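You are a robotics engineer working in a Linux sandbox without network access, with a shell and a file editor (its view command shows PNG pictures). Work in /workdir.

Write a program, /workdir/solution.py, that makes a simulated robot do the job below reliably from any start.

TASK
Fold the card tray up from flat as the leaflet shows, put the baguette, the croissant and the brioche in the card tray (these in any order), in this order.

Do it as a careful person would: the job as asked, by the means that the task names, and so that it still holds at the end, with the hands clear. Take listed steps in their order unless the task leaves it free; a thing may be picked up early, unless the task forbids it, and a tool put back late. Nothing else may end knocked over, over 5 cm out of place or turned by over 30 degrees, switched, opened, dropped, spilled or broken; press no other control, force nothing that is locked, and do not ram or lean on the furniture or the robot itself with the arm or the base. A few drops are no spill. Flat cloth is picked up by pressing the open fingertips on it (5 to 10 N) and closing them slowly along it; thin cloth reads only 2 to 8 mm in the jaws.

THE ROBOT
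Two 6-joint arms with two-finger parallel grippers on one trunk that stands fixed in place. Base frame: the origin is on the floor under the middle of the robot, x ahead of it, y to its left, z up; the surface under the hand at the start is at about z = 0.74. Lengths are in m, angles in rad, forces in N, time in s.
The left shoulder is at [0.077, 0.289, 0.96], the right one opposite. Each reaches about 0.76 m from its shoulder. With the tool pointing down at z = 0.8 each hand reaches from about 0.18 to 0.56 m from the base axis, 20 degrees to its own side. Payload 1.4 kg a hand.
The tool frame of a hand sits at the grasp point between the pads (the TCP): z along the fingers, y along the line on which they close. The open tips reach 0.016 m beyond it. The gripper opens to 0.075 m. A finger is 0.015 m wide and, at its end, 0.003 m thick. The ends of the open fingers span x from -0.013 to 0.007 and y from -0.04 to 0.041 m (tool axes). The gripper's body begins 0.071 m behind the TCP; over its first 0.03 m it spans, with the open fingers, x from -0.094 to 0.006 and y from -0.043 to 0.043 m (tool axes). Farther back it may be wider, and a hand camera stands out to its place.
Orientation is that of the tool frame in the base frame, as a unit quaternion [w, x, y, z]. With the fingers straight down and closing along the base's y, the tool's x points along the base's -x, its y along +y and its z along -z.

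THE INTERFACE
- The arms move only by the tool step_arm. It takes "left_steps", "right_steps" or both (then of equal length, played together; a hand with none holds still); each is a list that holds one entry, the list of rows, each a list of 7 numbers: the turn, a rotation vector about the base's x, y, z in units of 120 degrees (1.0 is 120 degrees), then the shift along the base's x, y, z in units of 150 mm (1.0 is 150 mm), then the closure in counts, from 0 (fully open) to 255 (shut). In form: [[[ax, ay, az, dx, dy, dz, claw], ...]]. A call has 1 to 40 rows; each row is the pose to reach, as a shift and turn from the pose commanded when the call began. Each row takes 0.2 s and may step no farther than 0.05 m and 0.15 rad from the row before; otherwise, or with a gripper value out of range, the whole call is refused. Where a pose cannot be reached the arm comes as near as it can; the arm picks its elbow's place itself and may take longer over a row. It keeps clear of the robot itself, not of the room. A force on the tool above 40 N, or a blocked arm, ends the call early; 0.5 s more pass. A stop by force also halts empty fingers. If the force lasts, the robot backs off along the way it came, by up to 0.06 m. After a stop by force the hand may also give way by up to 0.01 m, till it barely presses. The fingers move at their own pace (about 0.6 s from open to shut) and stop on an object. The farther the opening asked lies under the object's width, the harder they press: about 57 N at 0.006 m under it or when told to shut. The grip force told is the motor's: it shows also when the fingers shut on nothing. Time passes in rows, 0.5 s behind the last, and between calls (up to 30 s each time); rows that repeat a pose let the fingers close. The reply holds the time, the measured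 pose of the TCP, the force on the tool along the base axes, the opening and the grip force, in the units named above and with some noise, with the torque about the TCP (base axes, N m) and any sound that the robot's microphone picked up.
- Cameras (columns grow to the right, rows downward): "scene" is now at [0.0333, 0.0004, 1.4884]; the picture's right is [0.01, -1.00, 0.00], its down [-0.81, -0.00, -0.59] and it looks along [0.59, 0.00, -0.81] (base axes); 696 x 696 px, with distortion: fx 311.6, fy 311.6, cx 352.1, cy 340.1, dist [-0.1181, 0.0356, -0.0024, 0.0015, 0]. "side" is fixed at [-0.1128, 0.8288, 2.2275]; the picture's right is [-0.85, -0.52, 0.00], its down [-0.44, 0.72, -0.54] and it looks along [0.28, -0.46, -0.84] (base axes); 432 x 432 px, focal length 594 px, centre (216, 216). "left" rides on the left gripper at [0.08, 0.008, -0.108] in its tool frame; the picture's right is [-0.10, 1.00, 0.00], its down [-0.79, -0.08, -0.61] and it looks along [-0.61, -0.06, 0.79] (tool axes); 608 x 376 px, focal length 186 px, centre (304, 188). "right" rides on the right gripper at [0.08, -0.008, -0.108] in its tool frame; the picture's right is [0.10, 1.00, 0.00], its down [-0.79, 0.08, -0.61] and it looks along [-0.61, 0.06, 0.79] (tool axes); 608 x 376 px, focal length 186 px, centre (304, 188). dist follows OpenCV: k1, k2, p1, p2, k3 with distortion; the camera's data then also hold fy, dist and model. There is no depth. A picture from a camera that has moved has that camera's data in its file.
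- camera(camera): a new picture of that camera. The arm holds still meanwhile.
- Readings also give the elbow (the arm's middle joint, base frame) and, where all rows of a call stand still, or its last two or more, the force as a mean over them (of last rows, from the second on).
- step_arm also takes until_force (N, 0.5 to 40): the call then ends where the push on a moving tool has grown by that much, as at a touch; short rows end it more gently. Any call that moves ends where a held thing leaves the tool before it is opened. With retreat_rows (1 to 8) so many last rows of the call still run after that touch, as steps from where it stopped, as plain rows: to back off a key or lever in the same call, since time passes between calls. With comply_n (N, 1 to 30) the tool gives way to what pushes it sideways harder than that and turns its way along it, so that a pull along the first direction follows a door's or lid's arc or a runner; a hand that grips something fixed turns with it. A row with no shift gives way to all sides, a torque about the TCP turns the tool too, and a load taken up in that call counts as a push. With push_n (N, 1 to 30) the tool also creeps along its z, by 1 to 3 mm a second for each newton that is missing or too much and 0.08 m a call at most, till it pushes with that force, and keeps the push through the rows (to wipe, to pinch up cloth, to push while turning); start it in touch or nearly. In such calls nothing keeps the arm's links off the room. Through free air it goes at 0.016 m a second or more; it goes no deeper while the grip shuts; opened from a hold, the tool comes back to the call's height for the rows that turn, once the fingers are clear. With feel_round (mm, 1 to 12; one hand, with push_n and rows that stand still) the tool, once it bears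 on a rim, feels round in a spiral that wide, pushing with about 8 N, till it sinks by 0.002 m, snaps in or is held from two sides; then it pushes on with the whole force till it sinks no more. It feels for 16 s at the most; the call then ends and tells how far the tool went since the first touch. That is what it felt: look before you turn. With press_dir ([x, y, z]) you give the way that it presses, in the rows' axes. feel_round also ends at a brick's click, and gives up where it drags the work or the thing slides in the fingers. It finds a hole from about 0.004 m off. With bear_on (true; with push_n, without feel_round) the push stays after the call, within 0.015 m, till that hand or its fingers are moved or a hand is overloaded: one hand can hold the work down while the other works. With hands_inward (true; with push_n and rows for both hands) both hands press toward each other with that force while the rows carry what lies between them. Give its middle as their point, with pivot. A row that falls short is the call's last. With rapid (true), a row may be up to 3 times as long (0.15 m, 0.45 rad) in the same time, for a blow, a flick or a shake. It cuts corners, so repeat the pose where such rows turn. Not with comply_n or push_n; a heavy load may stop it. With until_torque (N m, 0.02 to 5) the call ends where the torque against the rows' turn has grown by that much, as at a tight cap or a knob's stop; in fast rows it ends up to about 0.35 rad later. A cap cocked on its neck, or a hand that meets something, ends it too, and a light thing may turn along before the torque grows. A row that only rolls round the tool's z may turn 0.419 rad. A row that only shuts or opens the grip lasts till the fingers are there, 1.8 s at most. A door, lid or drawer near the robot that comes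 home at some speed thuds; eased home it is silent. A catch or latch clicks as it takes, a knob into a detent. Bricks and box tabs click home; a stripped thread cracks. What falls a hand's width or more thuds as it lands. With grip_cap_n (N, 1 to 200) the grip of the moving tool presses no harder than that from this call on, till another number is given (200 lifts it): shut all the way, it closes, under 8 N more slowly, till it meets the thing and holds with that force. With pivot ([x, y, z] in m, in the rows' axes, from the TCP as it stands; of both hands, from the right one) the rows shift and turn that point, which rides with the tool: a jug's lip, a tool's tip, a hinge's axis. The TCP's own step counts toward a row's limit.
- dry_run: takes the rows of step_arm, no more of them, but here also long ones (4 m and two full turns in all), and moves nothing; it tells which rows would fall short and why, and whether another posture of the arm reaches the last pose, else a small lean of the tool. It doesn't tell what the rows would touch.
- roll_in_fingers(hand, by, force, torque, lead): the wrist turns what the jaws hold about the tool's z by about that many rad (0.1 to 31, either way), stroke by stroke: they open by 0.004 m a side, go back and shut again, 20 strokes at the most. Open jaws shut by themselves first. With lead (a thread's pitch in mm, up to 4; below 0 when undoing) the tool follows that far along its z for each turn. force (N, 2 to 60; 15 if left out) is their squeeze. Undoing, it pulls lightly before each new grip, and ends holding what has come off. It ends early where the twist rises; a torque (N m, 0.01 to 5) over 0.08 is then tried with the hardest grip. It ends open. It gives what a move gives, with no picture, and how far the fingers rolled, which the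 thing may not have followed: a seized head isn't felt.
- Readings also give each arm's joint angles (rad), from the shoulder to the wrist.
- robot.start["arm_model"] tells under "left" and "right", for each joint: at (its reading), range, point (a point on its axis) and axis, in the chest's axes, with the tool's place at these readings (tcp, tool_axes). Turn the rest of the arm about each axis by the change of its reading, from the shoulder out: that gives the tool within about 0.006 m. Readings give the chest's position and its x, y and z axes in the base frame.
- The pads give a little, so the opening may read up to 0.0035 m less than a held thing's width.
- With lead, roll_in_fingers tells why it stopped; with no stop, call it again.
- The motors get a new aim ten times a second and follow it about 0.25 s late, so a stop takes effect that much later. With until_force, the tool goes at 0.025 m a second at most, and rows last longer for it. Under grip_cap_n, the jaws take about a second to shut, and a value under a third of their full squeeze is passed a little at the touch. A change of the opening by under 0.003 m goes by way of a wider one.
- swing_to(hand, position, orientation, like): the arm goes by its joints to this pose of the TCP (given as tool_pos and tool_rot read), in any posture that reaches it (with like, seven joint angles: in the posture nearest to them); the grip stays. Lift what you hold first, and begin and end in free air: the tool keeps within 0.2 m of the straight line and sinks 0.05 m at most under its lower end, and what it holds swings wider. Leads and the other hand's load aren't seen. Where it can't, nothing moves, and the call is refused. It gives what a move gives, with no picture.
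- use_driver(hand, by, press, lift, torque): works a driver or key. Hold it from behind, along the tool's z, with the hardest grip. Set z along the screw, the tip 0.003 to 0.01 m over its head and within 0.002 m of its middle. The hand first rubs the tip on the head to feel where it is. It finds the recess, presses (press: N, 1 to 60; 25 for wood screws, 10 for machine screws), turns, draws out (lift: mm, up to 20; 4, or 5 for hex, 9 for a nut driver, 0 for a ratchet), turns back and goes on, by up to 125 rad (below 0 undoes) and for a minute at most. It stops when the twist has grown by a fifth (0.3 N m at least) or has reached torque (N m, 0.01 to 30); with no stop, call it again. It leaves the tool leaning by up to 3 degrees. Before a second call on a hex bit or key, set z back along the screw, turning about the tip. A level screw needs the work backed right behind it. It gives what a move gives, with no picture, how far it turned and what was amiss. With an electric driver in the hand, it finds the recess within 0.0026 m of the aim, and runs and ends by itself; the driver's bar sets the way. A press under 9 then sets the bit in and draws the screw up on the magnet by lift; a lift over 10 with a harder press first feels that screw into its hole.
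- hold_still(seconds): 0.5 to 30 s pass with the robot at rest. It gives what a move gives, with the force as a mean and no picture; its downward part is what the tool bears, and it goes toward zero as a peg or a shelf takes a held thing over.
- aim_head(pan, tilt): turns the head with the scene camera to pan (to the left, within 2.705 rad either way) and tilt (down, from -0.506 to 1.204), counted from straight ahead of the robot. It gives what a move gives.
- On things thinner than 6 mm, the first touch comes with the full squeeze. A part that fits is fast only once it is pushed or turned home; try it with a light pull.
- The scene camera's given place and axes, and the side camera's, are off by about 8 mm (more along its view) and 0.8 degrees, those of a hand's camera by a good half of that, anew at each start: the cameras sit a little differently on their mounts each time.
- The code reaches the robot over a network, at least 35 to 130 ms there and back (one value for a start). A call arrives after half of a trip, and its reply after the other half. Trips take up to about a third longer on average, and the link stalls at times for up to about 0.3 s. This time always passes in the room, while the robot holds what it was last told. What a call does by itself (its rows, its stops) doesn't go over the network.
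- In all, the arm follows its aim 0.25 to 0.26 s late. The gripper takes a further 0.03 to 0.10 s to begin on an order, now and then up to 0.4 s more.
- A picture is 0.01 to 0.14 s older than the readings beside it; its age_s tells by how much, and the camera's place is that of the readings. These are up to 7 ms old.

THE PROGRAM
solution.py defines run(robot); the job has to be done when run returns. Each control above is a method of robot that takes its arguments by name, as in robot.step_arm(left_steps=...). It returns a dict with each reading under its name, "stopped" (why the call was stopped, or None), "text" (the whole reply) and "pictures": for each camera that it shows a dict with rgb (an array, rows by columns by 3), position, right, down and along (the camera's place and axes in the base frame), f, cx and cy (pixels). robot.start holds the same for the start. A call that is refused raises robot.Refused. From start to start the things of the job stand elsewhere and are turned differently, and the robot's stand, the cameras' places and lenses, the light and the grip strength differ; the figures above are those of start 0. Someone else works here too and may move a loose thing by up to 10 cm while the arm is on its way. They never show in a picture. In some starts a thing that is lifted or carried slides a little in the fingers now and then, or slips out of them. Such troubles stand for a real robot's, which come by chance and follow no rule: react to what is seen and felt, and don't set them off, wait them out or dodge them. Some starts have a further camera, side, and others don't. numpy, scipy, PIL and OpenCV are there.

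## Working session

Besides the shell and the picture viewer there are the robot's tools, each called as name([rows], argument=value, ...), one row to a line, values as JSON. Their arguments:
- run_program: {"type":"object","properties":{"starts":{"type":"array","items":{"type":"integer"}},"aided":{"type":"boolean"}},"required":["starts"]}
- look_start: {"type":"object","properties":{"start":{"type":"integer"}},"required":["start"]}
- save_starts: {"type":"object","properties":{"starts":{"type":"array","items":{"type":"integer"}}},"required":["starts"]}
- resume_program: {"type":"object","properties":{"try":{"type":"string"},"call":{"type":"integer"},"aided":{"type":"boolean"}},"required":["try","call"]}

Start 0 reads:
t: 0.0
left_tool_pos: [0.3176, 0.0957, 0.9511]
left_tool_rot: [-0.002, 0.005, 1.0, -0.004]
left_wrist_force: [-0.8, -0.5, -0.6]
left_wrist_torque: [0.0, 0.01, -0.02]
left_opening: 0.075
left_gripper_force: 0.1
left_joint angles: [0.592, 0.356, 0.0, 1.52, 1.264, 1.562, 0.581]
left_elbow: [0.153, 0.237, 1.2069]
right_tool_pos: [0.3465, -0.1856, 0.9504]
right_tool_rot: [-0.003, -0.004, 1.0, 0.006]
right_wrist_force: [-0.3, -0.3, -0.1]
right_wrist_torque: [-0.02, -0.02, 0.02]
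right_opening: 0.075
right_gripper_force: 0.0
right_joint angles: [0.328, 0.304, 0.0, 1.593, 1.246, 1.559, 0.321]
right_elbow: [0.1539, -0.2681, 1.2122]
chest position: [-0.0001, -0.0001, 0.96]
chest axes: [[1.0, 0.0, 0.0], [0.0, 1.0, 0.0], [0.0, 0.0, 1.0]]
head pan, tilt: [0.005, 0.942]
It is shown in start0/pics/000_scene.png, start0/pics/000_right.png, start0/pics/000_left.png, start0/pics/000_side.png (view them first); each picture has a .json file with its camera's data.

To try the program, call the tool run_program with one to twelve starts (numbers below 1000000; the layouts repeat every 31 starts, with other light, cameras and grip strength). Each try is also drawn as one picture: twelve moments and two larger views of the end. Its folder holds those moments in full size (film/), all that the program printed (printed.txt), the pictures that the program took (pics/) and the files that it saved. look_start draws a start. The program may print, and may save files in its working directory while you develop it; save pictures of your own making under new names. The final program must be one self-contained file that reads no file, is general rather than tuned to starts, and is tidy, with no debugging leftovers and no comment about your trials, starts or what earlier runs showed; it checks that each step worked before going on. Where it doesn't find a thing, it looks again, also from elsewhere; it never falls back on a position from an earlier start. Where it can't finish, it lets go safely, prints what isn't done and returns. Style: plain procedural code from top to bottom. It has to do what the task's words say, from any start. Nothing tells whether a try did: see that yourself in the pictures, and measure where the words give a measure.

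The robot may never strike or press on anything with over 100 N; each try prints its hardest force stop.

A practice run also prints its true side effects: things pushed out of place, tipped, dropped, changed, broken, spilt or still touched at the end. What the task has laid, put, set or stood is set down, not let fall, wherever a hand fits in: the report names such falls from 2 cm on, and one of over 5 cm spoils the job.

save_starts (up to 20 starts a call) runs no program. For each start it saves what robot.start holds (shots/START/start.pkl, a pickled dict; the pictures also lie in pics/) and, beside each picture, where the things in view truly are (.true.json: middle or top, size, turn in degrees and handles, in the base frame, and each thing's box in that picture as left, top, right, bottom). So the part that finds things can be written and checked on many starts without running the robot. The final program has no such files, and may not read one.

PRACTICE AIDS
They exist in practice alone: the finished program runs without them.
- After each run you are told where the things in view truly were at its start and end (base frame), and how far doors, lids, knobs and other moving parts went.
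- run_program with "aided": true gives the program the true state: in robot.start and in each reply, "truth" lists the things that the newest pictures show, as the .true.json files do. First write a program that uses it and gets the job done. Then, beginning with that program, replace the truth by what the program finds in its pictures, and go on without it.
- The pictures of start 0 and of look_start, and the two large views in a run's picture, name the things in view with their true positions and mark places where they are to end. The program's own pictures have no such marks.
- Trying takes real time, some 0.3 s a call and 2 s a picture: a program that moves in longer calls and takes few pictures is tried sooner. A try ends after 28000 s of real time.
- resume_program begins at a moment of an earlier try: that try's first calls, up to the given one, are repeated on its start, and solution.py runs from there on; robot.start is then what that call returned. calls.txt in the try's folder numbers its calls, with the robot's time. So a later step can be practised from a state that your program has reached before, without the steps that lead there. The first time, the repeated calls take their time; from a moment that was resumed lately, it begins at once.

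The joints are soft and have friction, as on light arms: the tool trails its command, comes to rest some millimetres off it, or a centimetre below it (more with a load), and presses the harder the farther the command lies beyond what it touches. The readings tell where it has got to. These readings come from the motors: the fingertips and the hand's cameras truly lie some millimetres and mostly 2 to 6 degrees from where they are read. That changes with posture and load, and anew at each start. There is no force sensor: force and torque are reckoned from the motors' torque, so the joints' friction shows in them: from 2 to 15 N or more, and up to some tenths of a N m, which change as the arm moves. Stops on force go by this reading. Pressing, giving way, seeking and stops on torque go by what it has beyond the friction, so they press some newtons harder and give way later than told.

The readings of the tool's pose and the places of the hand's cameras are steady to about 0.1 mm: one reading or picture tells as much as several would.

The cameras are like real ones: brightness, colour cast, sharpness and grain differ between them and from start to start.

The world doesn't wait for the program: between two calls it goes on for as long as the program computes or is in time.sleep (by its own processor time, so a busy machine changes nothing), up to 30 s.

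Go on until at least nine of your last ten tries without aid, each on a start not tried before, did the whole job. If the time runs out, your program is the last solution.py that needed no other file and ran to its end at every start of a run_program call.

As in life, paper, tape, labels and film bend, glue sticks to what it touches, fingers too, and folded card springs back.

```bash
cd /workdir; ls -laR . | head -50; cat start0/pics/*.json; nproc; free -g; python3 -V
```

```text
.:
total 16
drwxr-xr-x  4 agent agent 4096 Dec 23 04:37 .
drwxr-xr-x 22 root  root  4096 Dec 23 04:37 ..
drwxr-xr-x  2 agent agent 4096 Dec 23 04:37 pics
drwxr-xr-x  3 agent agent 4096 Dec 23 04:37 start0

./pics:
total 8
drwxr-xr-x 2 agent agent 4096 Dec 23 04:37 .
drwxr-xr-x 4 agent agent 4096 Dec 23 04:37 ..

./start0:
total 12
drwxr-xr-x 3 agent agent 4096 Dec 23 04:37 .
drwxr-xr-x 4 agent agent 4096 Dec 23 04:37 ..
drwxr-xr-x 2 agent agent 4096 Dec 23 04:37 pics

./start0/pics:
total 1484
drwxr-xr-x 2 agent agent   4096 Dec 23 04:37 .
drwxr-xr-x 3 agent agent   4096 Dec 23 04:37 ..
-rw-r--r-- 1 agent agent    198 Jan  1  1970 000_left.json
-rw-r--r-- 1 agent agent 346575 Jan  1  1970 000_left.png
-rw-r--r-- 1 agent agent    197 Jan  1  1970 000_right.json
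-rw-r--r-- 1 agent agent 307234 Jan  1  1970 000_right.png
-rw-r--r-- 1 agent agent    272 Jan  1  1970 000_scene.json
-rw-r--r-- 1 agent agent 545042 Jan  1  1970 000_scene.png
-rw-r--r-- 1 agent agent    200 Jan  1  1970 000_side.json
-rw-r--r-- 1 agent agent 284289 Jan  1  1970 000_side.png
{"position": [0.2378, 0.1062, 1.0584], "right": [0.1076, 0.9941, -0.0101], "down": [0.7874, -0.079, 0.6113], "along": [0.607, -0.0738, -0.7913], "f": 186.5, "cx": 304.0, "cy": 188.0, "age_s": 0.044}{"position": [0.2668, -0.195, 1.0584], "right": [-0.1046, 0.9945, 0.0117], "down": [0.7889, 0.0758, 0.6099], "along": [0.6056, 0.073, -0.7924], "f": 186.5, "cx": 304.0, "cy": 188.0, "age_s": 0.042}{"position": [0.0333, 0.0004, 1.4884], "right": [0.0055, -1.0, 0.0], "down": [-0.809, -0.0045, -0.5878], "along": [0.5878, 0.0033, -0.809], "f": 311.6, "cx": 352.1, "cy": 340.1, "fy": 311.6, "dist": [-0.1181, 0.0356, -0.0024, 0.0015, 0], "model": "radial", "age_s": 0.048}{"position": [-0.1128, 0.8288, 2.2275], "right": [-0.8518, -0.5239, 0.0], "down": [-0.4424, 0.7194, -0.5355], "along": [0.2805, -0.4561, -0.8445], "f": 593.5, "cx": 216.0, "cy": 216.0, "age_s": 0.023}2
               total        used        free      shared  buff/cache   available
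Mem:               3           0           3           0           0           3
Swap:              0           0           0
Python 3.13.15
```

View /workdir/start0/pics/000_scene.png

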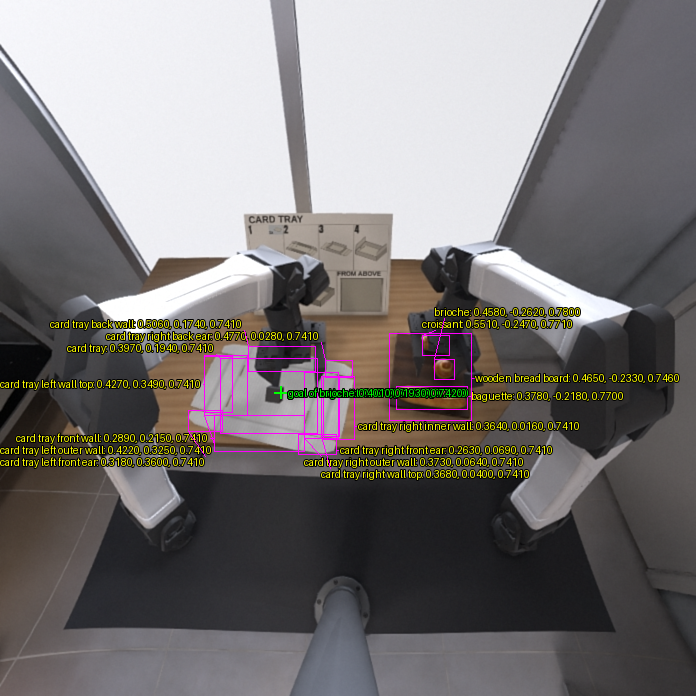

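View /workdir/start0/pics/000_right.png

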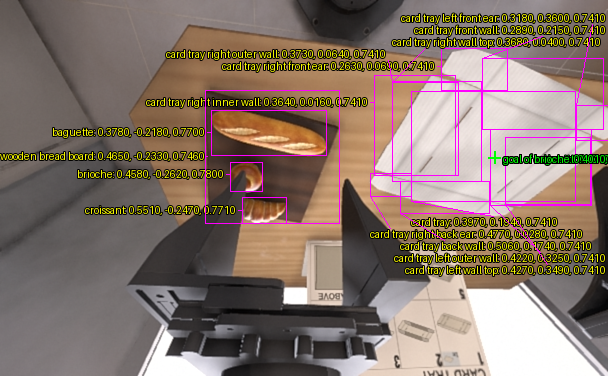

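View /workdir/start0/pics/000_left.png

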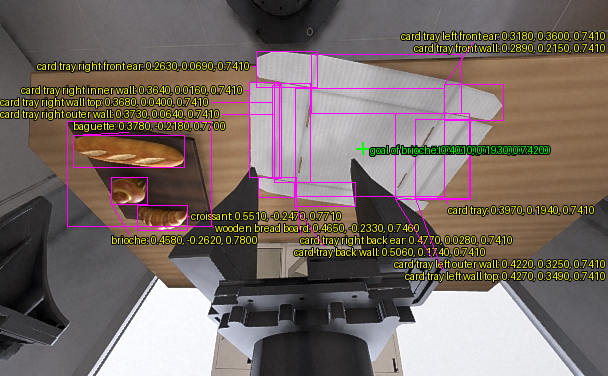

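View /workdir/start0/pics/000_side.png

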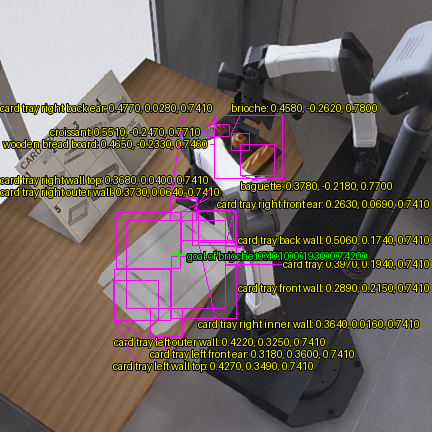

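save_starts(starts=[0,1,2,3,4,5,6,7,8,9,10,11,12,13,14,15,16,17,18,19])

```text
shots/0: start.pkl, pics/000_scene.true.json, pics/000_right.true.json, pics/000_left.true.json, pics/000_side.true.json
shots/1: start.pkl, pics/000_scene.true.json, pics/000_right.true.json, pics/000_left.true.json, pics/000_side.true.json
shots/2: start.pkl, pics/000_scene.true.json, pics/000_right.true.json, pics/000_left.true.json, pics/000_side.true.json
shots/3: start.pkl, pics/000_scene.true.json, pics/000_right.true.json, pics/000_left.true.json, pics/000_side.true.json
shots/4: start.pkl, pics/000_scene.true.json, pics/000_right.true.json, pics/000_left.true.json, pics/000_side.true.json
shots/5: start.pkl, pics/000_scene.true.json, pics/000_right.true.json, pics/000_left.true.json, pics/000_side.true.json
shots/6: start.pkl, pics/000_scene.true.json, pics/000_right.true.json, pics/000_left.true.json, pics/000_side.true.json
shots/7: start.pkl, pics/000_scene.true.json, pics/000_right.true.json, pics/000_left.true.json, pics/000_side.true.json
shots/8: start.pkl, pics/000_scene.true.json, pics/000_right.true.json, pics/000_left.true.json, pics/000_side.true.json
shots/9: start.pkl, pics/000_scene.true.json, pics/000_right.true.json, pics/000_left.true.json, pics/000_side.true.json
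shots/10: start.pkl, pics/000_scene.true.json, pics/000_right.true.json, pics/000_left.true.json, pics/000_side.true.json
shots/11: start.pkl, pics/000_scene.true.json, pics/000_right.true.json, pics/000_left.true.json, pics/000_side.true.json
shots/12: start.pkl, pics/000_scene.true.json, pics/000_right.true.json, pics/000_left.true.json, pics/000_side.true.json
shots/13: start.pkl, pics/000_scene.true.json, pics/000_right.true.json, pics/000_left.true.json, pics/000_side.true.json
shots/14: start.pkl, pics/000_scene.true.json, pics/000_right.true.json, pics/000_left.true.json, pics/000_side.true.json
shots/15: start.pkl, pics/000_scene.true.json, pics/000_right.true.json, pics/000_left.true.json, pics/000_side.true.json
shots/16: start.pkl, pics/000_scene.true.json, pics/000_right.true.json, pics/000_left.true.json, pics/000_side.true.json
shots/17: start.pkl, pics/000_scene.true.json, pics/000_right.true.json, pics/000_left.true.json, pics/000_side.true.json
shots/18: start.pkl, pics/000_scene.true.json, pics/000_right.true.json, pics/000_left.true.json, pics/000_side.true.json
shots/19: start.pkl, pics/000_scene.true.json, pics/000_right.true.json, pics/000_left.true.json, pics/000_side.true.json
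```

save_starts(starts=[20,21,22,23,24,25,26,27,28,29,30])

```text
shots/20: start.pkl, pics/000_scene.true.json, pics/000_right.true.json, pics/000_left.true.json, pics/000_side.true.json
shots/21: start.pkl, pics/000_scene.true.json, pics/000_right.true.json, pics/000_left.true.json, pics/000_side.true.json
shots/22: start.pkl, pics/000_scene.true.json, pics/000_right.true.json, pics/000_left.true.json, pics/000_side.true.json
shots/23: start.pkl, pics/000_scene.true.json, pics/000_right.true.json, pics/000_left.true.json, pics/000_side.true.json
shots/24: start.pkl, pics/000_scene.true.json, pics/000_right.true.json, pics/000_left.true.json, pics/000_side.true.json
shots/25: start.pkl, pics/000_scene.true.json, pics/000_right.true.json, pics/000_left.true.json, pics/000_side.true.json
shots/26: start.pkl, pics/000_scene.true.json, pics/000_right.true.json, pics/000_left.true.json, pics/000_side.true.json
shots/27: start.pkl, pics/000_scene.true.json, pics/000_right.true.json, pics/000_left.true.json, pics/000_side.true.json
shots/28: start.pkl, pics/000_scene.true.json, pics/000_right.true.json, pics/000_left.true.json, pics/000_side.true.json
shots/29: start.pkl, pics/000_scene.true.json, pics/000_right.true.json, pics/000_left.true.json, pics/000_side.true.json
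shots/30: start.pkl, pics/000_scene.true.json, pics/000_right.true.json, pics/000_left.true.json, pics/000_side.true.json
```

```bash
cd /workdir; ls shots/0 shots/0/pics; cat shots/0/pics/000_scene.true.json; echo; python3 -c "
import pickle
d=pickle.load(open('shots/0/start.pkl','rb'))
for k,v in d.items():
    if k=='pictures':
        for c,p in v.items(): print(c,{a:(b if a!='rgb' else b.shape) for a,b in p.items()})
    else: print(k,':',v)
"
```

```text
shots/0:
pics
start.pkl

shots/0/pics:
000_left.json
000_left.png
000_left.true.json
000_right.json
000_right.png
000_right.true.json
000_scene.json
000_scene.png
000_scene.true.json
000_side.json
000_side.png
000_side.true.json
{"time_s": 0.0, "things": [{"name": "card tray", "centre": [0.397, 0.194, 0.741], "size": [0.221, 0.177, 0.002], "yaw": -101.0, "tilt": 0, "foot_top_z": [0.74, 0.742], "box": [220, 358, 317, 433]}, {"name": "baguette", "centre": [0.378, -0.218, 0.77], "size": [0.044, 0.18, 0.037], "yaw": -10.0, "tilt": 0, "foot_top_z": [0.752, 0.789], "box": [396, 386, 467, 409]}, {"name": "card tray inside", "top": [0.401, 0.193, 0.742], "size": [0.182, 0.151], "yaw": -101.0}, {"name": "croissant", "centre": [0.551, -0.247, 0.771], "size": [0.051, 0.111, 0.037], "yaw": -10.0, "tilt": 0, "foot_top_z": [0.752, 0.789], "box": [422, 335, 449, 355]}, {"name": "brioche", "centre": [0.458, -0.262, 0.78], "size": [0.055, 0.055, 0.056], "yaw": -10.0, "tilt": 0, "foot_top_z": [0.752, 0.808], "box": [434, 359, 454, 379]}, {"name": "card tray right front ear", "centre": [0.263, 0.069, 0.741], "handles": [[0.26, 0.032, 0.741]], "moves": "turns", "axis": [-0.98, 0.19, 0.0], "pivot": [0.268, 0.108, 0.741], "now": 0.0, "shut_open": [90.0, 0.0], "box": [298, 434, 336, 454]}, {"name": "card tray right outer wall", "centre":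 [0.373, 0.064, 0.741], "moves": "turns", "axis": [-0.98, 0.19, 0.0], "pivot": [0.377, 0.085, 0.741], "now": 0.0, "shut_open": [90.0, 0.0], "box": [304, 372, 338, 438]}, {"name": "card tray right wall top", "centre": [0.368, 0.04, 0.741], "moves": "turns", "axis": [-0.98, 0.19, 0.0], "pivot": [0.368, 0.042, 0.741], "now": 0.0, "shut_open": [90.0, 0.0], "box": [321, 376, 339, 436]}, {"name": "card tray right inner wall", "centre": [0.364, 0.016, 0.741], "handles": [[0.361, 0.003, 0.741]], "moves": "turns", "axis": [-0.98, 0.19, 0.0], "pivot": [0.368, 0.037, 0.741], "now": 0.0, "shut_open": [90.0, 0.0], "box": [323, 376, 354, 439]}, {"name": "wooden bread board", "centre": [0.465, -0.233, 0.746], "size": [0.24, 0.21, 0.012], "yaw": -10.0, "tilt": 0, "foot_top_z": [0.74, 0.752], "box": [389, 333, 471, 420]}, {"name": "card tray front wall", "centre": [0.289, 0.215, 0.741], "moves": "turns", "axis": [0.19, 0.98, 0.0], "pivot": [0.31, 0.211, 0.741], "now": 0.0, "shut_open": [90.0, 0.0], "box": [214, 415, 304, 451]}, {"name": "card tray right back ear", "centre": [0.477, 0.028, 0.741], "handles": [[0.466, -0.007, 0.741]], "moves": "turns", "axis": [-0.98, 0.19, 0.0], "pivot": [0.486, 0.067, 0.741], "now": 0.0, "shut_open": [90.0, 0.0], "box": [325, 360, 352, 377]}, {"name": "card tray back wall", "centre": [0.506, 0.174, 0.741], "moves": "turns", "axis": [-0.19, -0.98, 0.0], "pivot": [0.484, 0.178, 0.741], "now": 0.0, "shut_open": [90.0, 0.0], "box": [248, 346, 315, 371]}, {"name": "card tray left outer wall", "centre": [0.422, 0.325, 0.741], "moves": "turns", "axis": [0.98, -0.19, 0.0], "pivot": [0.418, 0.303, 0.741], "now": 0.0, "shut_open": [90.0, 0.0], "box": [204, 355, 247, 415]}, {"name": "card tray left front ear", "centre": [0.318, 0.36, 0.741], "handles": [[0.329, 0.395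, 0.741]], "moves": "turns", "axis": [0.98, -0.19, 0.0], "pivot": [0.308, 0.321, 0.741], "now": 0.0, "shut_open": [90.0, 0.0], "box": [188, 410, 222, 431]}, {"name": "card tray left wall top", "centre": [0.427, 0.349, 0.741], "moves": "turns", "axis": [0.98, -0.19, 0.0], "pivot": [0.426, 0.346, 0.741], "now": 0.0, "shut_open": [90.0, 0.0], "box": [204, 356, 232, 412]}]}
stopped : None
text : t: 0.0
left_tool_pos: [0.3176, 0.0957, 0.9511]
left_tool_rot: [-0.002, 0.005, 1.0, -0.004]
left_wrist_force: [-0.8, -0.5, -0.6]
left_wrist_torque: [0.0, 0.01, -0.02]
left_opening: 0.075
left_gripper_force: 0.1
left_joint angles: [0.592, 0.356, 0.0, 1.52, 1.264, 1.562, 0.581]
left_elbow: [0.153, 0.237, 1.2069]
right_tool_pos: [0.3465, -0.1856, 0.9504]
right_tool_rot: [-0.003, -0.004, 1.0, 0.006]
right_wrist_force: [-0.3, -0.3, -0.1]
right_wrist_torque: [-0.02, -0.02, 0.02]
right_opening: 0.075
right_gripper_force: 0.0
right_joint angles: [0.328, 0.304, 0.0, 1.593, 1.246, 1.559, 0.321]
right_elbow: [0.1539, -0.2681, 1.2122]
chest position: [-0.0001, -0.0001, 0.96]
chest axes: [[1.0, 0.0, 0.0], [0.0, 1.0, 0.0], [0.0, 0.0, 1.0]]
head pan, tilt: [0.005, 0.942]
t : 0.0
left_tool_pos : [0.3176, 0.0957, 0.9511]
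left_tool_rot : [-0.002, 0.005, 1.0, -0.004]
left_wrist_force : [-0.8, -0.5, -0.6]
left_wrist_torque : [0.0, 0.01, -0.02]
left_opening : 0.075
left_gripper_force : 0.1
left_joint angles : [0.592, 0.356, 0.0, 1.52, 1.264, 1.562, 0.581]
left_elbow : [0.153, 0.237, 1.2069]
right_tool_pos : [0.3465, -0.1856, 0.9504]
right_tool_rot : [-0.003, -0.004, 1.0, 0.006]
right_wrist_force : [-0.3, -0.3, -0.1]
right_wrist_torque : [-0.02, -0.02, 0.02]
right_opening : 0.075
right_gripper_force : 0.0
right_joint angles : [0.328, 0.304, 0.0, 1.593, 1.246, 1.559, 0.321]
right_elbow : [0.1539, -0.2681, 1.2122]
chest position : [-0.0001, -0.0001, 0.96]
chest axes : [[1.0, 0.0, 0.0], [0.0, 1.0, 0.0], [0.0, 0.0, 1.0]]
head pan, tilt : [0.005, 0.942]
scene {'position': array([3.3300e-02, 4.0000e-04, 1.4884e+00]), 'right': array([ 0.0055, -1.    ,  0.    ]), 'down': array([-0.809 , -0.0045, -0.5878]), 'along': array([ 0.5878,  0.0033, -0.809 ]), 'f': 311.6, 'cx': 352.1, 'cy': 340.1, 'fy': 311.6, 'dist': array([-0.1181,  0.0356, -0.0024,  0.0015,  0.    ]), 'model': 'radial', 'age_s': 0.048, 'rgb': (696, 696, 3)}
right {'position': array([ 0.2668, -0.195 ,  1.0584]), 'right': array([-0.1046,  0.9945,  0.0117]), 'down': array([0.7889, 0.0758, 0.6099]), 'along': array([ 0.6056,  0.073 , -0.7924]), 'f': 186.5, 'cx': 304.0, 'cy': 188.0, 'age_s': 0.042, 'rgb': (376, 608, 3)}
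left {'position': array([0.2378, 0.1062, 1.0584]), 'right': array([ 0.1076,  0.9941, -0.0101]), 'down': array([ 0.7874, -0.079 ,  0.6113]), 'along': array([ 0.607 , -0.0738, -0.7913]), 'f': 186.5, 'cx': 304.0, 'cy': 188.0, 'age_s': 0.044, 'rgb': (376, 608, 3)}
side {'position': array([-0.1128,  0.8288,  2.2275]), 'right': array([-0.8518, -0.5239,  0.    ]), 'down': array([-0.4424,  0.7194, -0.5355]), 'along': array([ 0.2805, -0.4561, -0.8445]), 'f': 593.5, 'cx': 216.0, 'cy': 216.0, 'age_s': 0.023, 'rgb': (432, 432, 3)}
arm_model : {'left': {'at': [0.59184, 0.35622, 0.0, 1.51931, 1.26327, 1.56137, 0.58154], 'range': [[-2.58309, 3.01942], [-1.53589, 2.05949], [0.0, 0.0], [0.03491, 3.05433], [-1.53589, 1.53589], [0.03491, 3.10669], [-2.05949, 2.05949]], 'point': [[0.06, 0.3, -0.0409], [0.0766, 0.2888, 0.0], [0.0766, 0.2888, 0.0], [0.153, 0.2375, 0.2474], [0.3619, 0.097, 0.2311], [0.3949, 0.0749, 0.1572], [0.362, 0.0966, 0.1218]], 'axis': [[0.0, 0.0, -1.0], [0.5578, 0.8299, 0.0], [0.0, 0.0, 0.0], [0.5578, 0.8299, 0.0], [0.5578, 0.8299, 0.0], [0.8299, -0.5578, 0.0026], [0.0031, 0.0094, 1.0]], 'slides': [False, False, False, False, False, False, False], 'tcp': [0.3176, 0.0958, -0.009], 'tool_axes': [[-0.9999, 0.0102, 0.003], [0.0102, 0.9999, -0.0094], [-0.0031, -0.0094, -1.0]]}, 'right': {'at': [0.32795, 0.30369, 0.0, 1.59279, 1.24599, 1.55788, 0.32132], 'range': [[-2.58309, 3.01942], [-1.53589, 2.05949], [0.0, 0.0], [0.03491, 3.05433], [-1.53589, 1.53589], [0.03491, 3.10669], [-2.05949, 2.05949]], 'point': [[0.06, -0.3, -0.0409], [0.0789, -0.2935, 0.0], [0.0789, -0.2935, 0.0], [0.1537, -0.2681, 0.2519], [0.3916, -0.1871, 0.2304], [0.4289, -0.1745, 0.1563], [0.3914, -0.1868, 0.1211]], 'axis': [[0.0, 0.0, 1.0], [-0.3221, 0.9467, 0.0], [0.0, 0.0, 0.0], [-0.3221, 0.9467, 0.0], [-0.3221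, 0.9467, 0.0], [-0.9467, -0.3221, 0.0009], [-0.005, 0.0119, -0.9999]], 'slides': [False, False, False, False, False, False, False], 'tcp': [0.3467, -0.1855, -0.0097], 'tool_axes': [[-1.0, -0.0067, 0.0049], [-0.0066, 0.9999, 0.0119], [-0.005, 0.0119, -0.9999]]}}
```

```bash
cd /workdir; mkdir -p v; python3 -c "
import pickle,cv2,numpy as np
from PIL import Image
d=pickle.load(open('shots/0/start.pkl','rb'))
im=d['scene']['rgb'][200:470,170:500]
Image.fromarray(cv2.resize(im,None,fx=3.5,fy=3.5,interpolation=cv2.INTER_CUBIC)).save('v/a.png')
im=d['left']['rgb']
Image.fromarray(cv2.resize(im,None,fx=2.5,fy=2.5,interpolation=cv2.INTER_CUBIC)).save('v/b.png')
"
python3 - <<'E'
import json,glob
for s in range(31):
    T={}
    for f in glob.glob(f'/workdir/shots/{s}/pics/*.true.json'):
        for t in json.load(open(f))['things']: T[t['name']]=t
    import os
    side=os.path.exists(f'/workdir/shots/{s}/pics/000_side.png')
    o=f'{s} side={side} '
    for n in ['card tray','wooden bread board','baguette','croissant','brioche']:
        t=T.get(n)
        if t: o+=f"\n    {n} {t['centre']} {t['size']} {t['yaw']}"
    others=[n for n in T if not n.startswith('card tray') and n not in ['wooden bread board','baguette','croissant','brioche']]
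    print(o,others)
E
```

```text
0 side=True 
    card tray [0.397, 0.194, 0.741] [0.221, 0.177, 0.002] -101.0
    wooden bread board [0.465, -0.233, 0.746] [0.24, 0.21, 0.012] -10.0
    baguette [0.378, -0.218, 0.77] [0.044, 0.18, 0.037] -10.0
    croissant [0.551, -0.247, 0.771] [0.051, 0.111, 0.037] -10.0
    brioche [0.458, -0.262, 0.78] [0.055, 0.055, 0.056] -10.0 []
1 side=True 
    card tray [0.413, 0.098, 0.741] [0.221, 0.177, 0.002] -84.0
    baguette [0.496, -0.276, 0.77] [0.044, 0.18, 0.037] -59.0
    croissant [0.587, -0.426, 0.771] [0.051, 0.111, 0.037] -59.0
    brioche [0.515, -0.365, 0.78] [0.055, 0.055, 0.056] -59.0 []
2 side=True 
    card tray [0.482, 0.202, 0.741] [0.221, 0.177, 0.002] 85.0
    wooden bread board [0.463, -0.238, 0.746] [0.24, 0.21, 0.012] -121.0
    baguette [0.509, -0.163, 0.77] [0.044, 0.18, 0.037] -121.0
    croissant [0.418, -0.313, 0.771] [0.051, 0.111, 0.037] -121.0
    brioche [0.439, -0.221, 0.78] [0.055, 0.055, 0.056] -121.0 []
3 side=True 
    card tray [0.419, 0.308, 0.741] [0.221, 0.177, 0.002] -104.0
    baguette [0.431, -0.199, 0.77] [0.044, 0.18, 0.037] 0.0
    croissant [0.606, -0.2, 0.771] [0.051, 0.111, 0.037] 0.0
    brioche [0.516, -0.23, 0.78] [0.055, 0.055, 0.056] 0.0 []
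4 side=True 
    card tray [0.522, 0.214, 0.741] [0.221, 0.177, 0.002] -105.0
    baguette [0.444, -0.098, 0.77] [0.044, 0.18, 0.037] -55.0
    croissant [0.543, -0.242, 0.771] [0.051, 0.111, 0.037] -55.0
    brioche [0.468, -0.185, 0.78] [0.055, 0.055, 0.056] -55.0 []
5 side=True 
    card tray [0.48, 0.07, 0.741] [0.221, 0.177, 0.002] -83.0
    baguette [0.619, -0.279, 0.77] [0.044, 0.18, 0.037] 15.0
    croissant [0.788, -0.234, 0.771] [0.051, 0.111, 0.037] 15.0
    brioche [0.71, -0.286, 0.78] [0.055, 0.055, 0.056] 15.0 []
6 side=True 
    card tray [0.498, 0.243, 0.741] [0.221, 0.177, 0.002] -65.0
    baguette [0.4, -0.185, 0.77] [0.044, 0.18, 0.037] 13.0
    croissant [0.57, -0.146, 0.771] [0.051, 0.111, 0.037] 13.0
    brioche [0.49, -0.195, 0.78] [0.055, 0.055, 0.056] 13.0 []
7 side=True 
    card tray [0.507, 0.244, 0.741] [0.221, 0.177, 0.002] -63.0
    wooden bread board [0.469, -0.224, 0.746] [0.24, 0.21, 0.012] 167.0
    baguette [0.555, -0.245, 0.77] [0.044, 0.18, 0.037] 167.0
    croissant [0.384, -0.204, 0.771] [0.051, 0.111, 0.037] 167.0
    brioche [0.478, -0.196, 0.78] [0.055, 0.055, 0.056] 167.0 []
8 side=True 
    card tray [0.503, 0.098, 0.741] [0.221, 0.177, 0.002] -88.0
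    baguette [0.477, -0.307, 0.77] [0.044, 0.18, 0.037] -14.0
    croissant [0.647, -0.35, 0.771] [0.051, 0.111, 0.037] -14.0
    brioche [0.553, -0.357, 0.78] [0.055, 0.055, 0.056] -14.0 []
9 side=True 
    card tray [0.427, 0.175, 0.741] [0.221, 0.177, 0.002] -96.0
    baguette [0.533, -0.173, 0.77] [0.044, 0.18, 0.037] -158.0
    croissant [0.371, -0.238, 0.771] [0.051, 0.111, 0.037] -158.0
    brioche [0.442, -0.177, 0.78] [0.055, 0.055, 0.056] -158.0 []
10 side=True 
    card tray [0.423, 0.191, 0.741] [0.221, 0.177, 0.002] -89.0
    baguette [0.392, -0.198, 0.77] [0.044, 0.18, 0.037] -36.0
    croissant [0.534, -0.3, 0.771] [0.051, 0.111, 0.037] -36.0
    brioche [0.444, -0.273, 0.78] [0.055, 0.055, 0.056] -36.0 []
11 side=True 
    card tray [0.407, 0.211, 0.741] [0.221, 0.177, 0.002] -115.0
    wooden bread board [0.377, -0.237, 0.746] [0.24, 0.21, 0.012] 28.0
    baguette [0.299, -0.279, 0.77] [0.044, 0.18, 0.037] 28.0
    croissant [0.454, -0.196, 0.771] [0.051, 0.111, 0.037] 28.0
    brioche [0.389, -0.264, 0.78] [0.055, 0.055, 0.056] 28.0 []
12 side=True 
    card tray [0.428, 0.195, 0.741] [0.221, 0.177, 0.002] -105.0
    wooden bread board [0.469, -0.194, 0.746] [0.24, 0.21, 0.012] 21.0
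    baguette [0.387, -0.226, 0.77] [0.044, 0.18, 0.037] 21.0
    croissant [0.55, -0.163, 0.771] [0.051, 0.111, 0.037] 21.0
    brioche [0.478, -0.223, 0.78] [0.055, 0.055, 0.056] 21.0 []
13 side=True 
    card tray [0.461, 0.179, 0.741] [0.221, 0.177, 0.002] -119.0
    wooden bread board [0.42, -0.228, 0.746] [0.24, 0.21, 0.012] 3.0
    baguette [0.332, -0.232, 0.77] [0.044, 0.18, 0.037] 3.0
    croissant [0.507, -0.224, 0.771] [0.051, 0.111, 0.037] 3.0
    brioche [0.42, -0.258, 0.78] [0.055, 0.055, 0.056] 3.0 []
14 side=True 
    card tray [0.397, 0.146, 0.741] [0.221, 0.177, 0.002] 76.0
    wooden bread board [0.433, -0.244, 0.746] [0.24, 0.21, 0.012] -107.0
    baguette [0.459, -0.16, 0.77] [0.044, 0.18, 0.037] -107.0
    croissant [0.408, -0.327, 0.771] [0.051, 0.111, 0.037] -107.0
    brioche [0.405, -0.233, 0.78] [0.055, 0.055, 0.056] -107.0 []
15 side=True 
    card tray [0.513, 0.246, 0.741] [0.221, 0.177, 0.002] 67.0
    wooden bread board [0.556, -0.34, 0.746] [0.24, 0.21, 0.012] 157.0
    baguette [0.637, -0.374, 0.77] [0.044, 0.18, 0.037] 157.0
    croissant [0.476, -0.306, 0.771] [0.051, 0.111, 0.037] 157.0
    brioche [0.57, -0.313, 0.78] [0.055, 0.055, 0.056] 157.0 []
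16 side=True 
    card tray [0.471, 0.235, 0.741] [0.221, 0.177, 0.002] 104.0
    baguette [0.552, -0.111, 0.77] [0.044, 0.18, 0.037] -107.0
    croissant [0.501, -0.279, 0.771] [0.051, 0.111, 0.037] -107.0
    brioche [0.498, -0.185, 0.78] [0.055, 0.055, 0.056] -107.0 []
17 side=True 
    card tray [0.447, 0.291, 0.741] [0.221, 0.177, 0.002] -121.0
    wooden bread board [0.548, -0.268, 0.746] [0.24, 0.21, 0.012] -163.0
    baguette [0.632, -0.242, 0.77] [0.044, 0.18, 0.037] -163.0
    croissant [0.465, -0.293, 0.771] [0.051, 0.111, 0.037] -163.0
    brioche [0.541, -0.239, 0.78] [0.055, 0.055, 0.056] -163.0 []
18 side=True 
    card tray [0.434, 0.227, 0.741] [0.221, 0.177, 0.002] -80.0
    baguette [0.63, -0.192, 0.77] [0.044, 0.18, 0.037] -165.0
    croissant [0.461, -0.237, 0.771] [0.051, 0.111, 0.037] -165.0
    brioche [0.539, -0.185, 0.78] [0.055, 0.055, 0.056] -165.0 []
19 side=True 
    card tray [0.473, 0.135, 0.741] [0.221, 0.177, 0.002] -120.0
    baguette [0.541, -0.405, 0.77] [0.044, 0.18, 0.037] 130.0
    croissant [0.428, -0.271, 0.771] [0.051, 0.111, 0.037] 130.0
    brioche [0.508, -0.32, 0.78] [0.055, 0.055, 0.056] 130.0 []
20 side=True 
    card tray [0.389, 0.123, 0.741] [0.221, 0.177, 0.002] -83.0
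    wooden bread board [0.494, -0.301, 0.746] [0.24, 0.21, 0.012] 173.0
    baguette [0.581, -0.311, 0.77] [0.044, 0.18, 0.037] 173.0
    croissant [0.407, -0.291, 0.771] [0.051, 0.111, 0.037] 173.0
    brioche [0.499, -0.271, 0.78] [0.055, 0.055, 0.056] 173.0 []
21 side=True 
    card tray [0.416, 0.199, 0.741] [0.221, 0.177, 0.002] 81.0
    wooden bread board [0.491, -0.241, 0.746] [0.24, 0.21, 0.012] 3.0
    baguette [0.403, -0.246, 0.77] [0.044, 0.18, 0.037] 3.0
    croissant [0.578, -0.236, 0.771] [0.051, 0.111, 0.037] 3.0
    brioche [0.491, -0.271, 0.78] [0.055, 0.055, 0.056] 3.0 []
22 side=True 
    card tray [0.374, 0.143, 0.741] [0.221, 0.177, 0.002] -122.0
    baguette [0.558, -0.408, 0.77] [0.044, 0.18, 0.037] 142.0
    croissant [0.419, -0.301, 0.771] [0.051, 0.111, 0.037] 142.0
    brioche [0.508, -0.332, 0.78] [0.055, 0.055, 0.056] 142.0 []
23 side=True 
    card tray [0.502, 0.284, 0.741] [0.221, 0.177, 0.002] -98.0
    wooden bread board [0.489, -0.06, 0.746] [0.24, 0.21, 0.012] 98.0
    baguette [0.501, -0.147, 0.77] [0.044, 0.18, 0.037] 98.0
    croissant [0.477, 0.026, 0.771] [0.051, 0.111, 0.037] 98.0
    brioche [0.519, -0.058, 0.78] [0.055, 0.055, 0.056] 98.0 []
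24 side=True 
    card tray [0.517, 0.196, 0.741] [0.221, 0.177, 0.002] 70.0
    wooden bread board [0.55, -0.273, 0.746] [0.24, 0.21, 0.012] -19.0
    baguette [0.467, -0.244, 0.77] [0.044, 0.18, 0.037] -19.0
    croissant [0.632, -0.301, 0.771] [0.051, 0.111, 0.037] -19.0
    brioche [0.538, -0.3, 0.78] [0.055, 0.055, 0.056] -19.0 []
25 side=True 
    card tray [0.36, 0.242, 0.741] [0.221, 0.177, 0.002] -71.0
    wooden bread board [0.441, -0.254, 0.746] [0.24, 0.21, 0.012] 31.0
    baguette [0.365, -0.299, 0.77] [0.044, 0.18, 0.037] 31.0
    croissant [0.515, -0.209, 0.771] [0.051, 0.111, 0.037] 31.0
    brioche [0.454, -0.281, 0.78] [0.055, 0.055, 0.056] 31.0 []
26 side=True 
    card tray [0.43, 0.119, 0.741] [0.221, 0.177, 0.002] -103.0
    wooden bread board [0.451, -0.347, 0.746] [0.24, 0.21, 0.012] -89.0
    baguette [0.449, -0.259, 0.77] [0.044, 0.18, 0.037] -89.0
    croissant [0.453, -0.434, 0.771] [0.051, 0.111, 0.037] -89.0
    brioche [0.421, -0.345, 0.78] [0.055, 0.055, 0.056] -89.0 []
27 side=True 
    card tray [0.529, 0.374, 0.741] [0.221, 0.177, 0.002] 83.0
    baguette [0.569, 0.08, 0.77] [0.044, 0.18, 0.037] -112.0
    croissant [0.504, -0.082, 0.771] [0.051, 0.111, 0.037] -112.0
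    brioche [0.509, 0.012, 0.78] [0.055, 0.055, 0.056] -112.0 []
28 side=True 
    card tray [0.447, 0.168, 0.741] [0.221, 0.177, 0.002] -99.0
    baguette [0.433, -0.254, 0.77] [0.044, 0.18, 0.037] 7.0
    croissant [0.606, -0.232, 0.771] [0.051, 0.111, 0.037] 7.0
    brioche [0.522, -0.273, 0.78] [0.055, 0.055, 0.056] 7.0 []
29 side=True 
    card tray [0.523, 0.311, 0.741] [0.221, 0.177, 0.002] -64.0
    baguette [0.627, -0.101, 0.77] [0.044, 0.18, 0.037] -133.0
    croissant [0.508, -0.229, 0.771] [0.051, 0.111, 0.037] -133.0
    brioche [0.546, -0.143, 0.78] [0.055, 0.055, 0.056] -133.0 []
30 side=True 
    card tray [0.422, 0.143, 0.741] [0.221, 0.177, 0.002] -63.0
    baguette [0.515, -0.226, 0.77] [0.044, 0.18, 0.037] -134.0
    croissant [0.394, -0.352, 0.771] [0.051, 0.111, 0.037] -134.0
    brioche [0.434, -0.267, 0.78] [0.055, 0.055, 0.056] -134.0 []Traceback (most recent call last):
  File "<string>", line 5, in <module>
    im=d['scene']['rgb'][200:470,170:500]
       ~^^^^^^^^^
KeyError: 'scene'
```

View /workdir/v/a.png

```text
The path /workdir/v/a.png does not exist. Please provide a valid path.
```

View /workdir/v/b.png

```text
The path /workdir/v/b.png does not exist. Please provide a valid path.
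```

```bash
cd /workdir; mkdir -p v; python3 -c "
import pickle,cv2,numpy as np
from PIL import Image
d=pickle.load(open('shots/0/start.pkl','rb'))['pictures']
im=d['scene']['rgb'][200:470,170:500]
Image.fromarray(cv2.resize(im,None,fx=3.5,fy=3.5,interpolation=cv2.INTER_CUBIC)).save('v/a.png')
im=d['left']['rgb']
Image.fromarray(cv2.resize(im,None,fx=2.2,fy=2.2,interpolation=cv2.INTER_CUBIC)).save('v/b.png')
"
```

```text
(no output)
```

View /workdir/v/a.png

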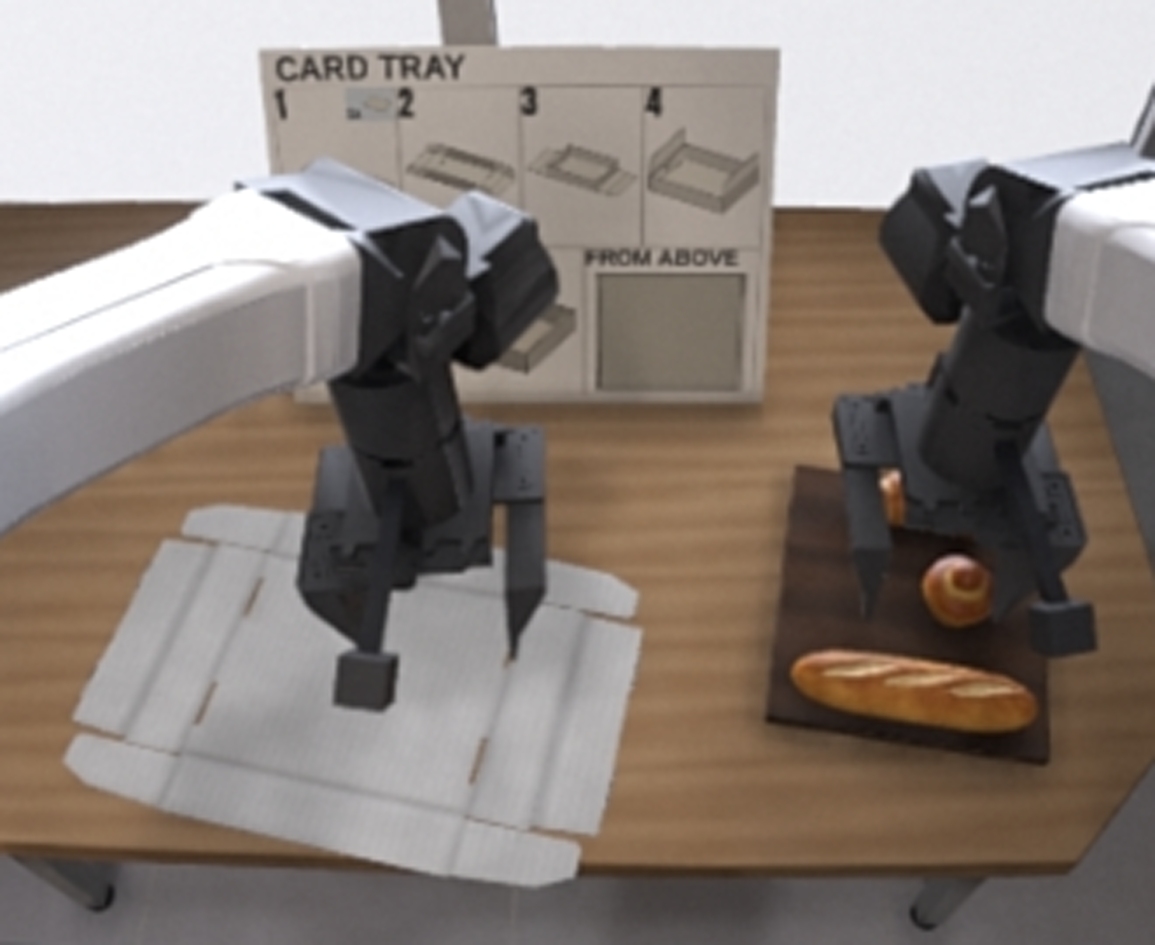

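View /workdir/v/b.png

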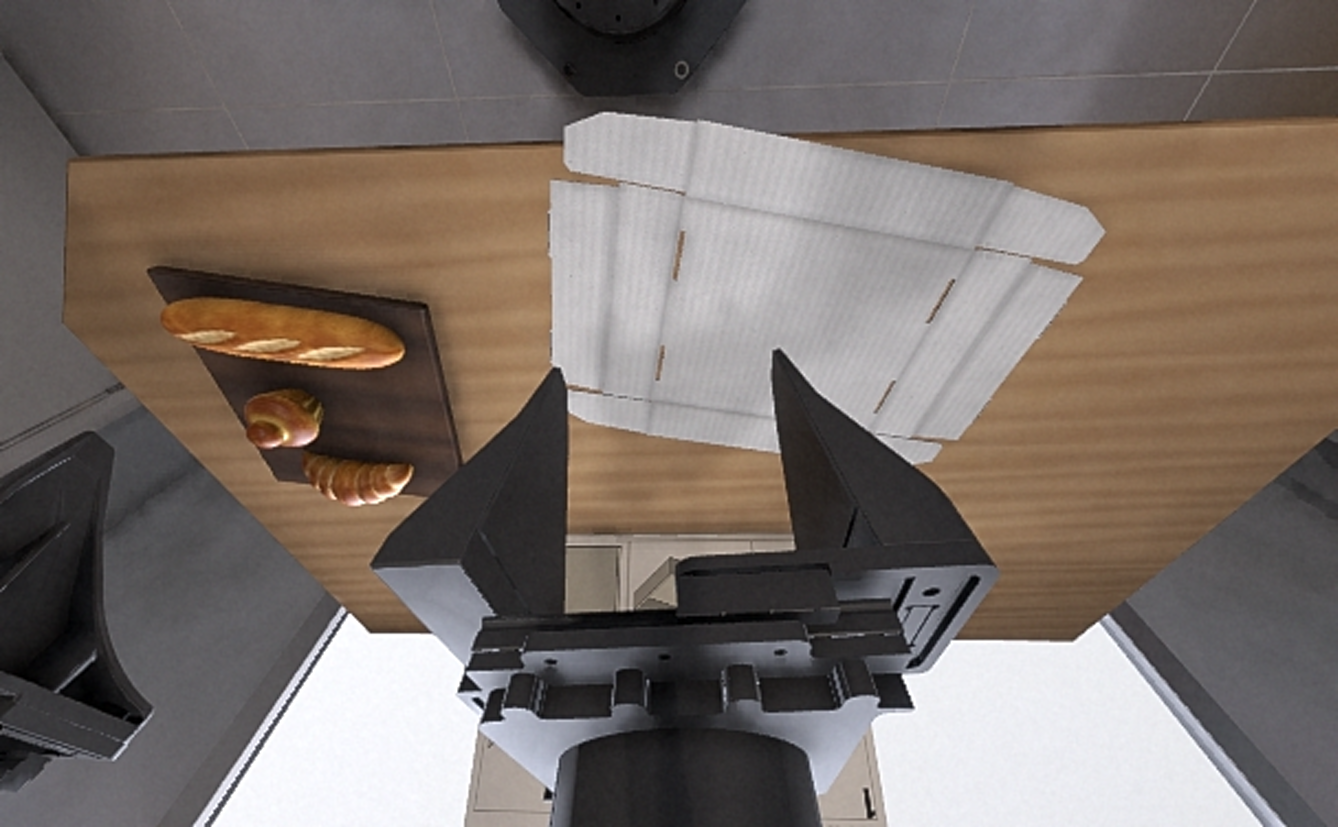

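```bash
cd /workdir; python3 - <<'E'
import pickle,cv2,numpy as np
from PIL import Image
ims=[]
for s in range(31):
    d=pickle.load(open(f'shots/{s}/start.pkl','rb'))['pictures']
    im=d['scene']['rgb']; 
    h,w=im.shape[:2]
    print(s,im.shape,d['scene']['f'],np.round(d['scene']['position'],3),list(d.keys()), d['left']['rgb'].shape,d['left']['f'])
    im=cv2.resize(im,(696,696))[170:490,110:590].copy()
    cv2.putText(im,str(s),(5,25),0,0.9,(255,0,0),2)
    ims.append(im)
ims.append(ims[0]*0)
for k in range(2):
    M=np.vstack([np.hstack(ims[16*k+4*r:16*k+4*r+4]) for r in range(4)])
    Image.fromarray(M).save(f'v/m{k}.png')
E
```

```text
0 (696, 696, 3) 311.6 [0.033 0.    1.488] ['scene', 'right', 'left', 'side'] (376, 608, 3) 186.5
1 (696, 696, 3) 395.0 [ 0.031 -0.006  1.486] ['scene', 'right', 'left', 'side'] (376, 608, 3) 186.5
2 (696, 696, 3) 382.9 [ 3.000e-02 -1.000e-03  1.485e+00] ['scene', 'right', 'left', 'side'] (376, 608, 3) 186.5
3 (696, 696, 3) 405.0 [0.024 0.01  1.48 ] ['scene', 'right', 'left', 'side'] (376, 608, 3) 186.5
4 (696, 696, 3) 401.1 [ 0.022 -0.003  1.477] ['scene', 'right', 'left', 'side'] (376, 608, 3) 186.5
5 (696, 696, 3) 411.2 [ 3.300e-02 -1.000e-03  1.488e+00] ['scene', 'right', 'left', 'side'] (376, 608, 3) 186.5
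6 (696, 696, 3) 332.9 [0.037 0.002 1.494] ['scene', 'right', 'left', 'side'] (376, 608, 3) 186.5
7 (696, 696, 3) 390.0 [0.027 0.005 1.482] ['scene', 'right', 'left', 'side'] (376, 608, 3) 186.5
8 (696, 696, 3) 317.3 [ 0.04  -0.01   1.498] ['scene', 'right', 'left', 'side'] (376, 608, 3) 186.5
9 (696, 696, 3) 323.9 [0.015 0.01  1.472] ['scene', 'right', 'left', 'side'] (376, 608, 3) 186.5
10 (696, 696, 3) 329.6 [0.025 0.002 1.48 ] ['scene', 'right', 'left', 'side'] (376, 608, 3) 186.5
11 (696, 696, 3) 357.8 [ 0.021 -0.004  1.476] ['scene', 'right', 'left', 'side'] (376, 608, 3) 186.5
12 (696, 696, 3) 338.5 [ 0.026 -0.003  1.48 ] ['scene', 'right', 'left', 'side'] (376, 608, 3) 186.5
13 (696, 696, 3) 364.6 [ 0.025 -0.006  1.479] ['scene', 'right', 'left', 'side'] (376, 608, 3) 186.5
14 (696, 696, 3) 401.7 [ 0.023 -0.01   1.478] ['scene', 'right', 'left', 'side'] (376, 608, 3) 186.5
15 (696, 696, 3) 377.6 [0.029 0.002 1.483] ['scene', 'right', 'left', 'side'] (376, 608, 3) 186.5
16 (696, 696, 3) 384.5 [0.026 0.009 1.481] ['scene', 'right', 'left', 'side'] (376, 608, 3) 186.5
17 (696, 696, 3) 391.4 [0.038 0.006 1.494] ['scene', 'right', 'left', 'side'] (376, 608, 3) 186.5
18 (696, 696, 3) 309.2 [0.019 0.004 1.474] ['scene', 'right', 'left', 'side'] (376, 608, 3) 186.5
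19 (696, 696, 3) 307.8 [ 0.02  -0.016  1.477] ['scene', 'right', 'left', 'side'] (376, 608, 3) 186.5
20 (696, 696, 3) 316.8 [ 0.026 -0.007  1.481] ['scene', 'right', 'left', 'side'] (376, 608, 3) 186.5
21 (696, 696, 3) 359.2 [ 0.022 -0.006  1.478] ['scene', 'right', 'left', 'side'] (376, 608, 3) 186.5
22 (696, 696, 3) 339.5 [ 0.032 -0.006  1.487] ['scene', 'right', 'left', 'side'] (376, 608, 3) 186.5
23 (696, 696, 3) 334.1 [0.031 0.018 1.484] ['scene', 'right', 'left', 'side'] (376, 608, 3) 186.5
24 (696, 696, 3) 385.1 [ 0.04  -0.007  1.498] ['scene', 'right', 'left', 'side'] (376, 608, 3) 186.5
25 (696, 696, 3) 355.8 [2.300e-02 1.000e-03 1.478e+00] ['scene', 'right', 'left', 'side'] (376, 608, 3) 186.5
26 (696, 696, 3) 373.7 [ 0.023 -0.012  1.479] ['scene', 'right', 'left', 'side'] (376, 608, 3) 186.5
27 (696, 696, 3) 367.3 [0.03  0.021 1.487] ['scene', 'right', 'left', 'side'] (376, 608, 3) 186.5
28 (696, 696, 3) 364.2 [ 0.017 -0.     1.473] ['scene', 'right', 'left', 'side'] (376, 608, 3) 186.5
29 (696, 696, 3) 373.2 [0.036 0.008 1.492] ['scene', 'right', 'left', 'side'] (376, 608, 3) 186.5
30 (696, 696, 3) 410.1 [ 0.023 -0.009  1.479] ['scene', 'right', 'left', 'side'] (376, 608, 3) 186.5
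```

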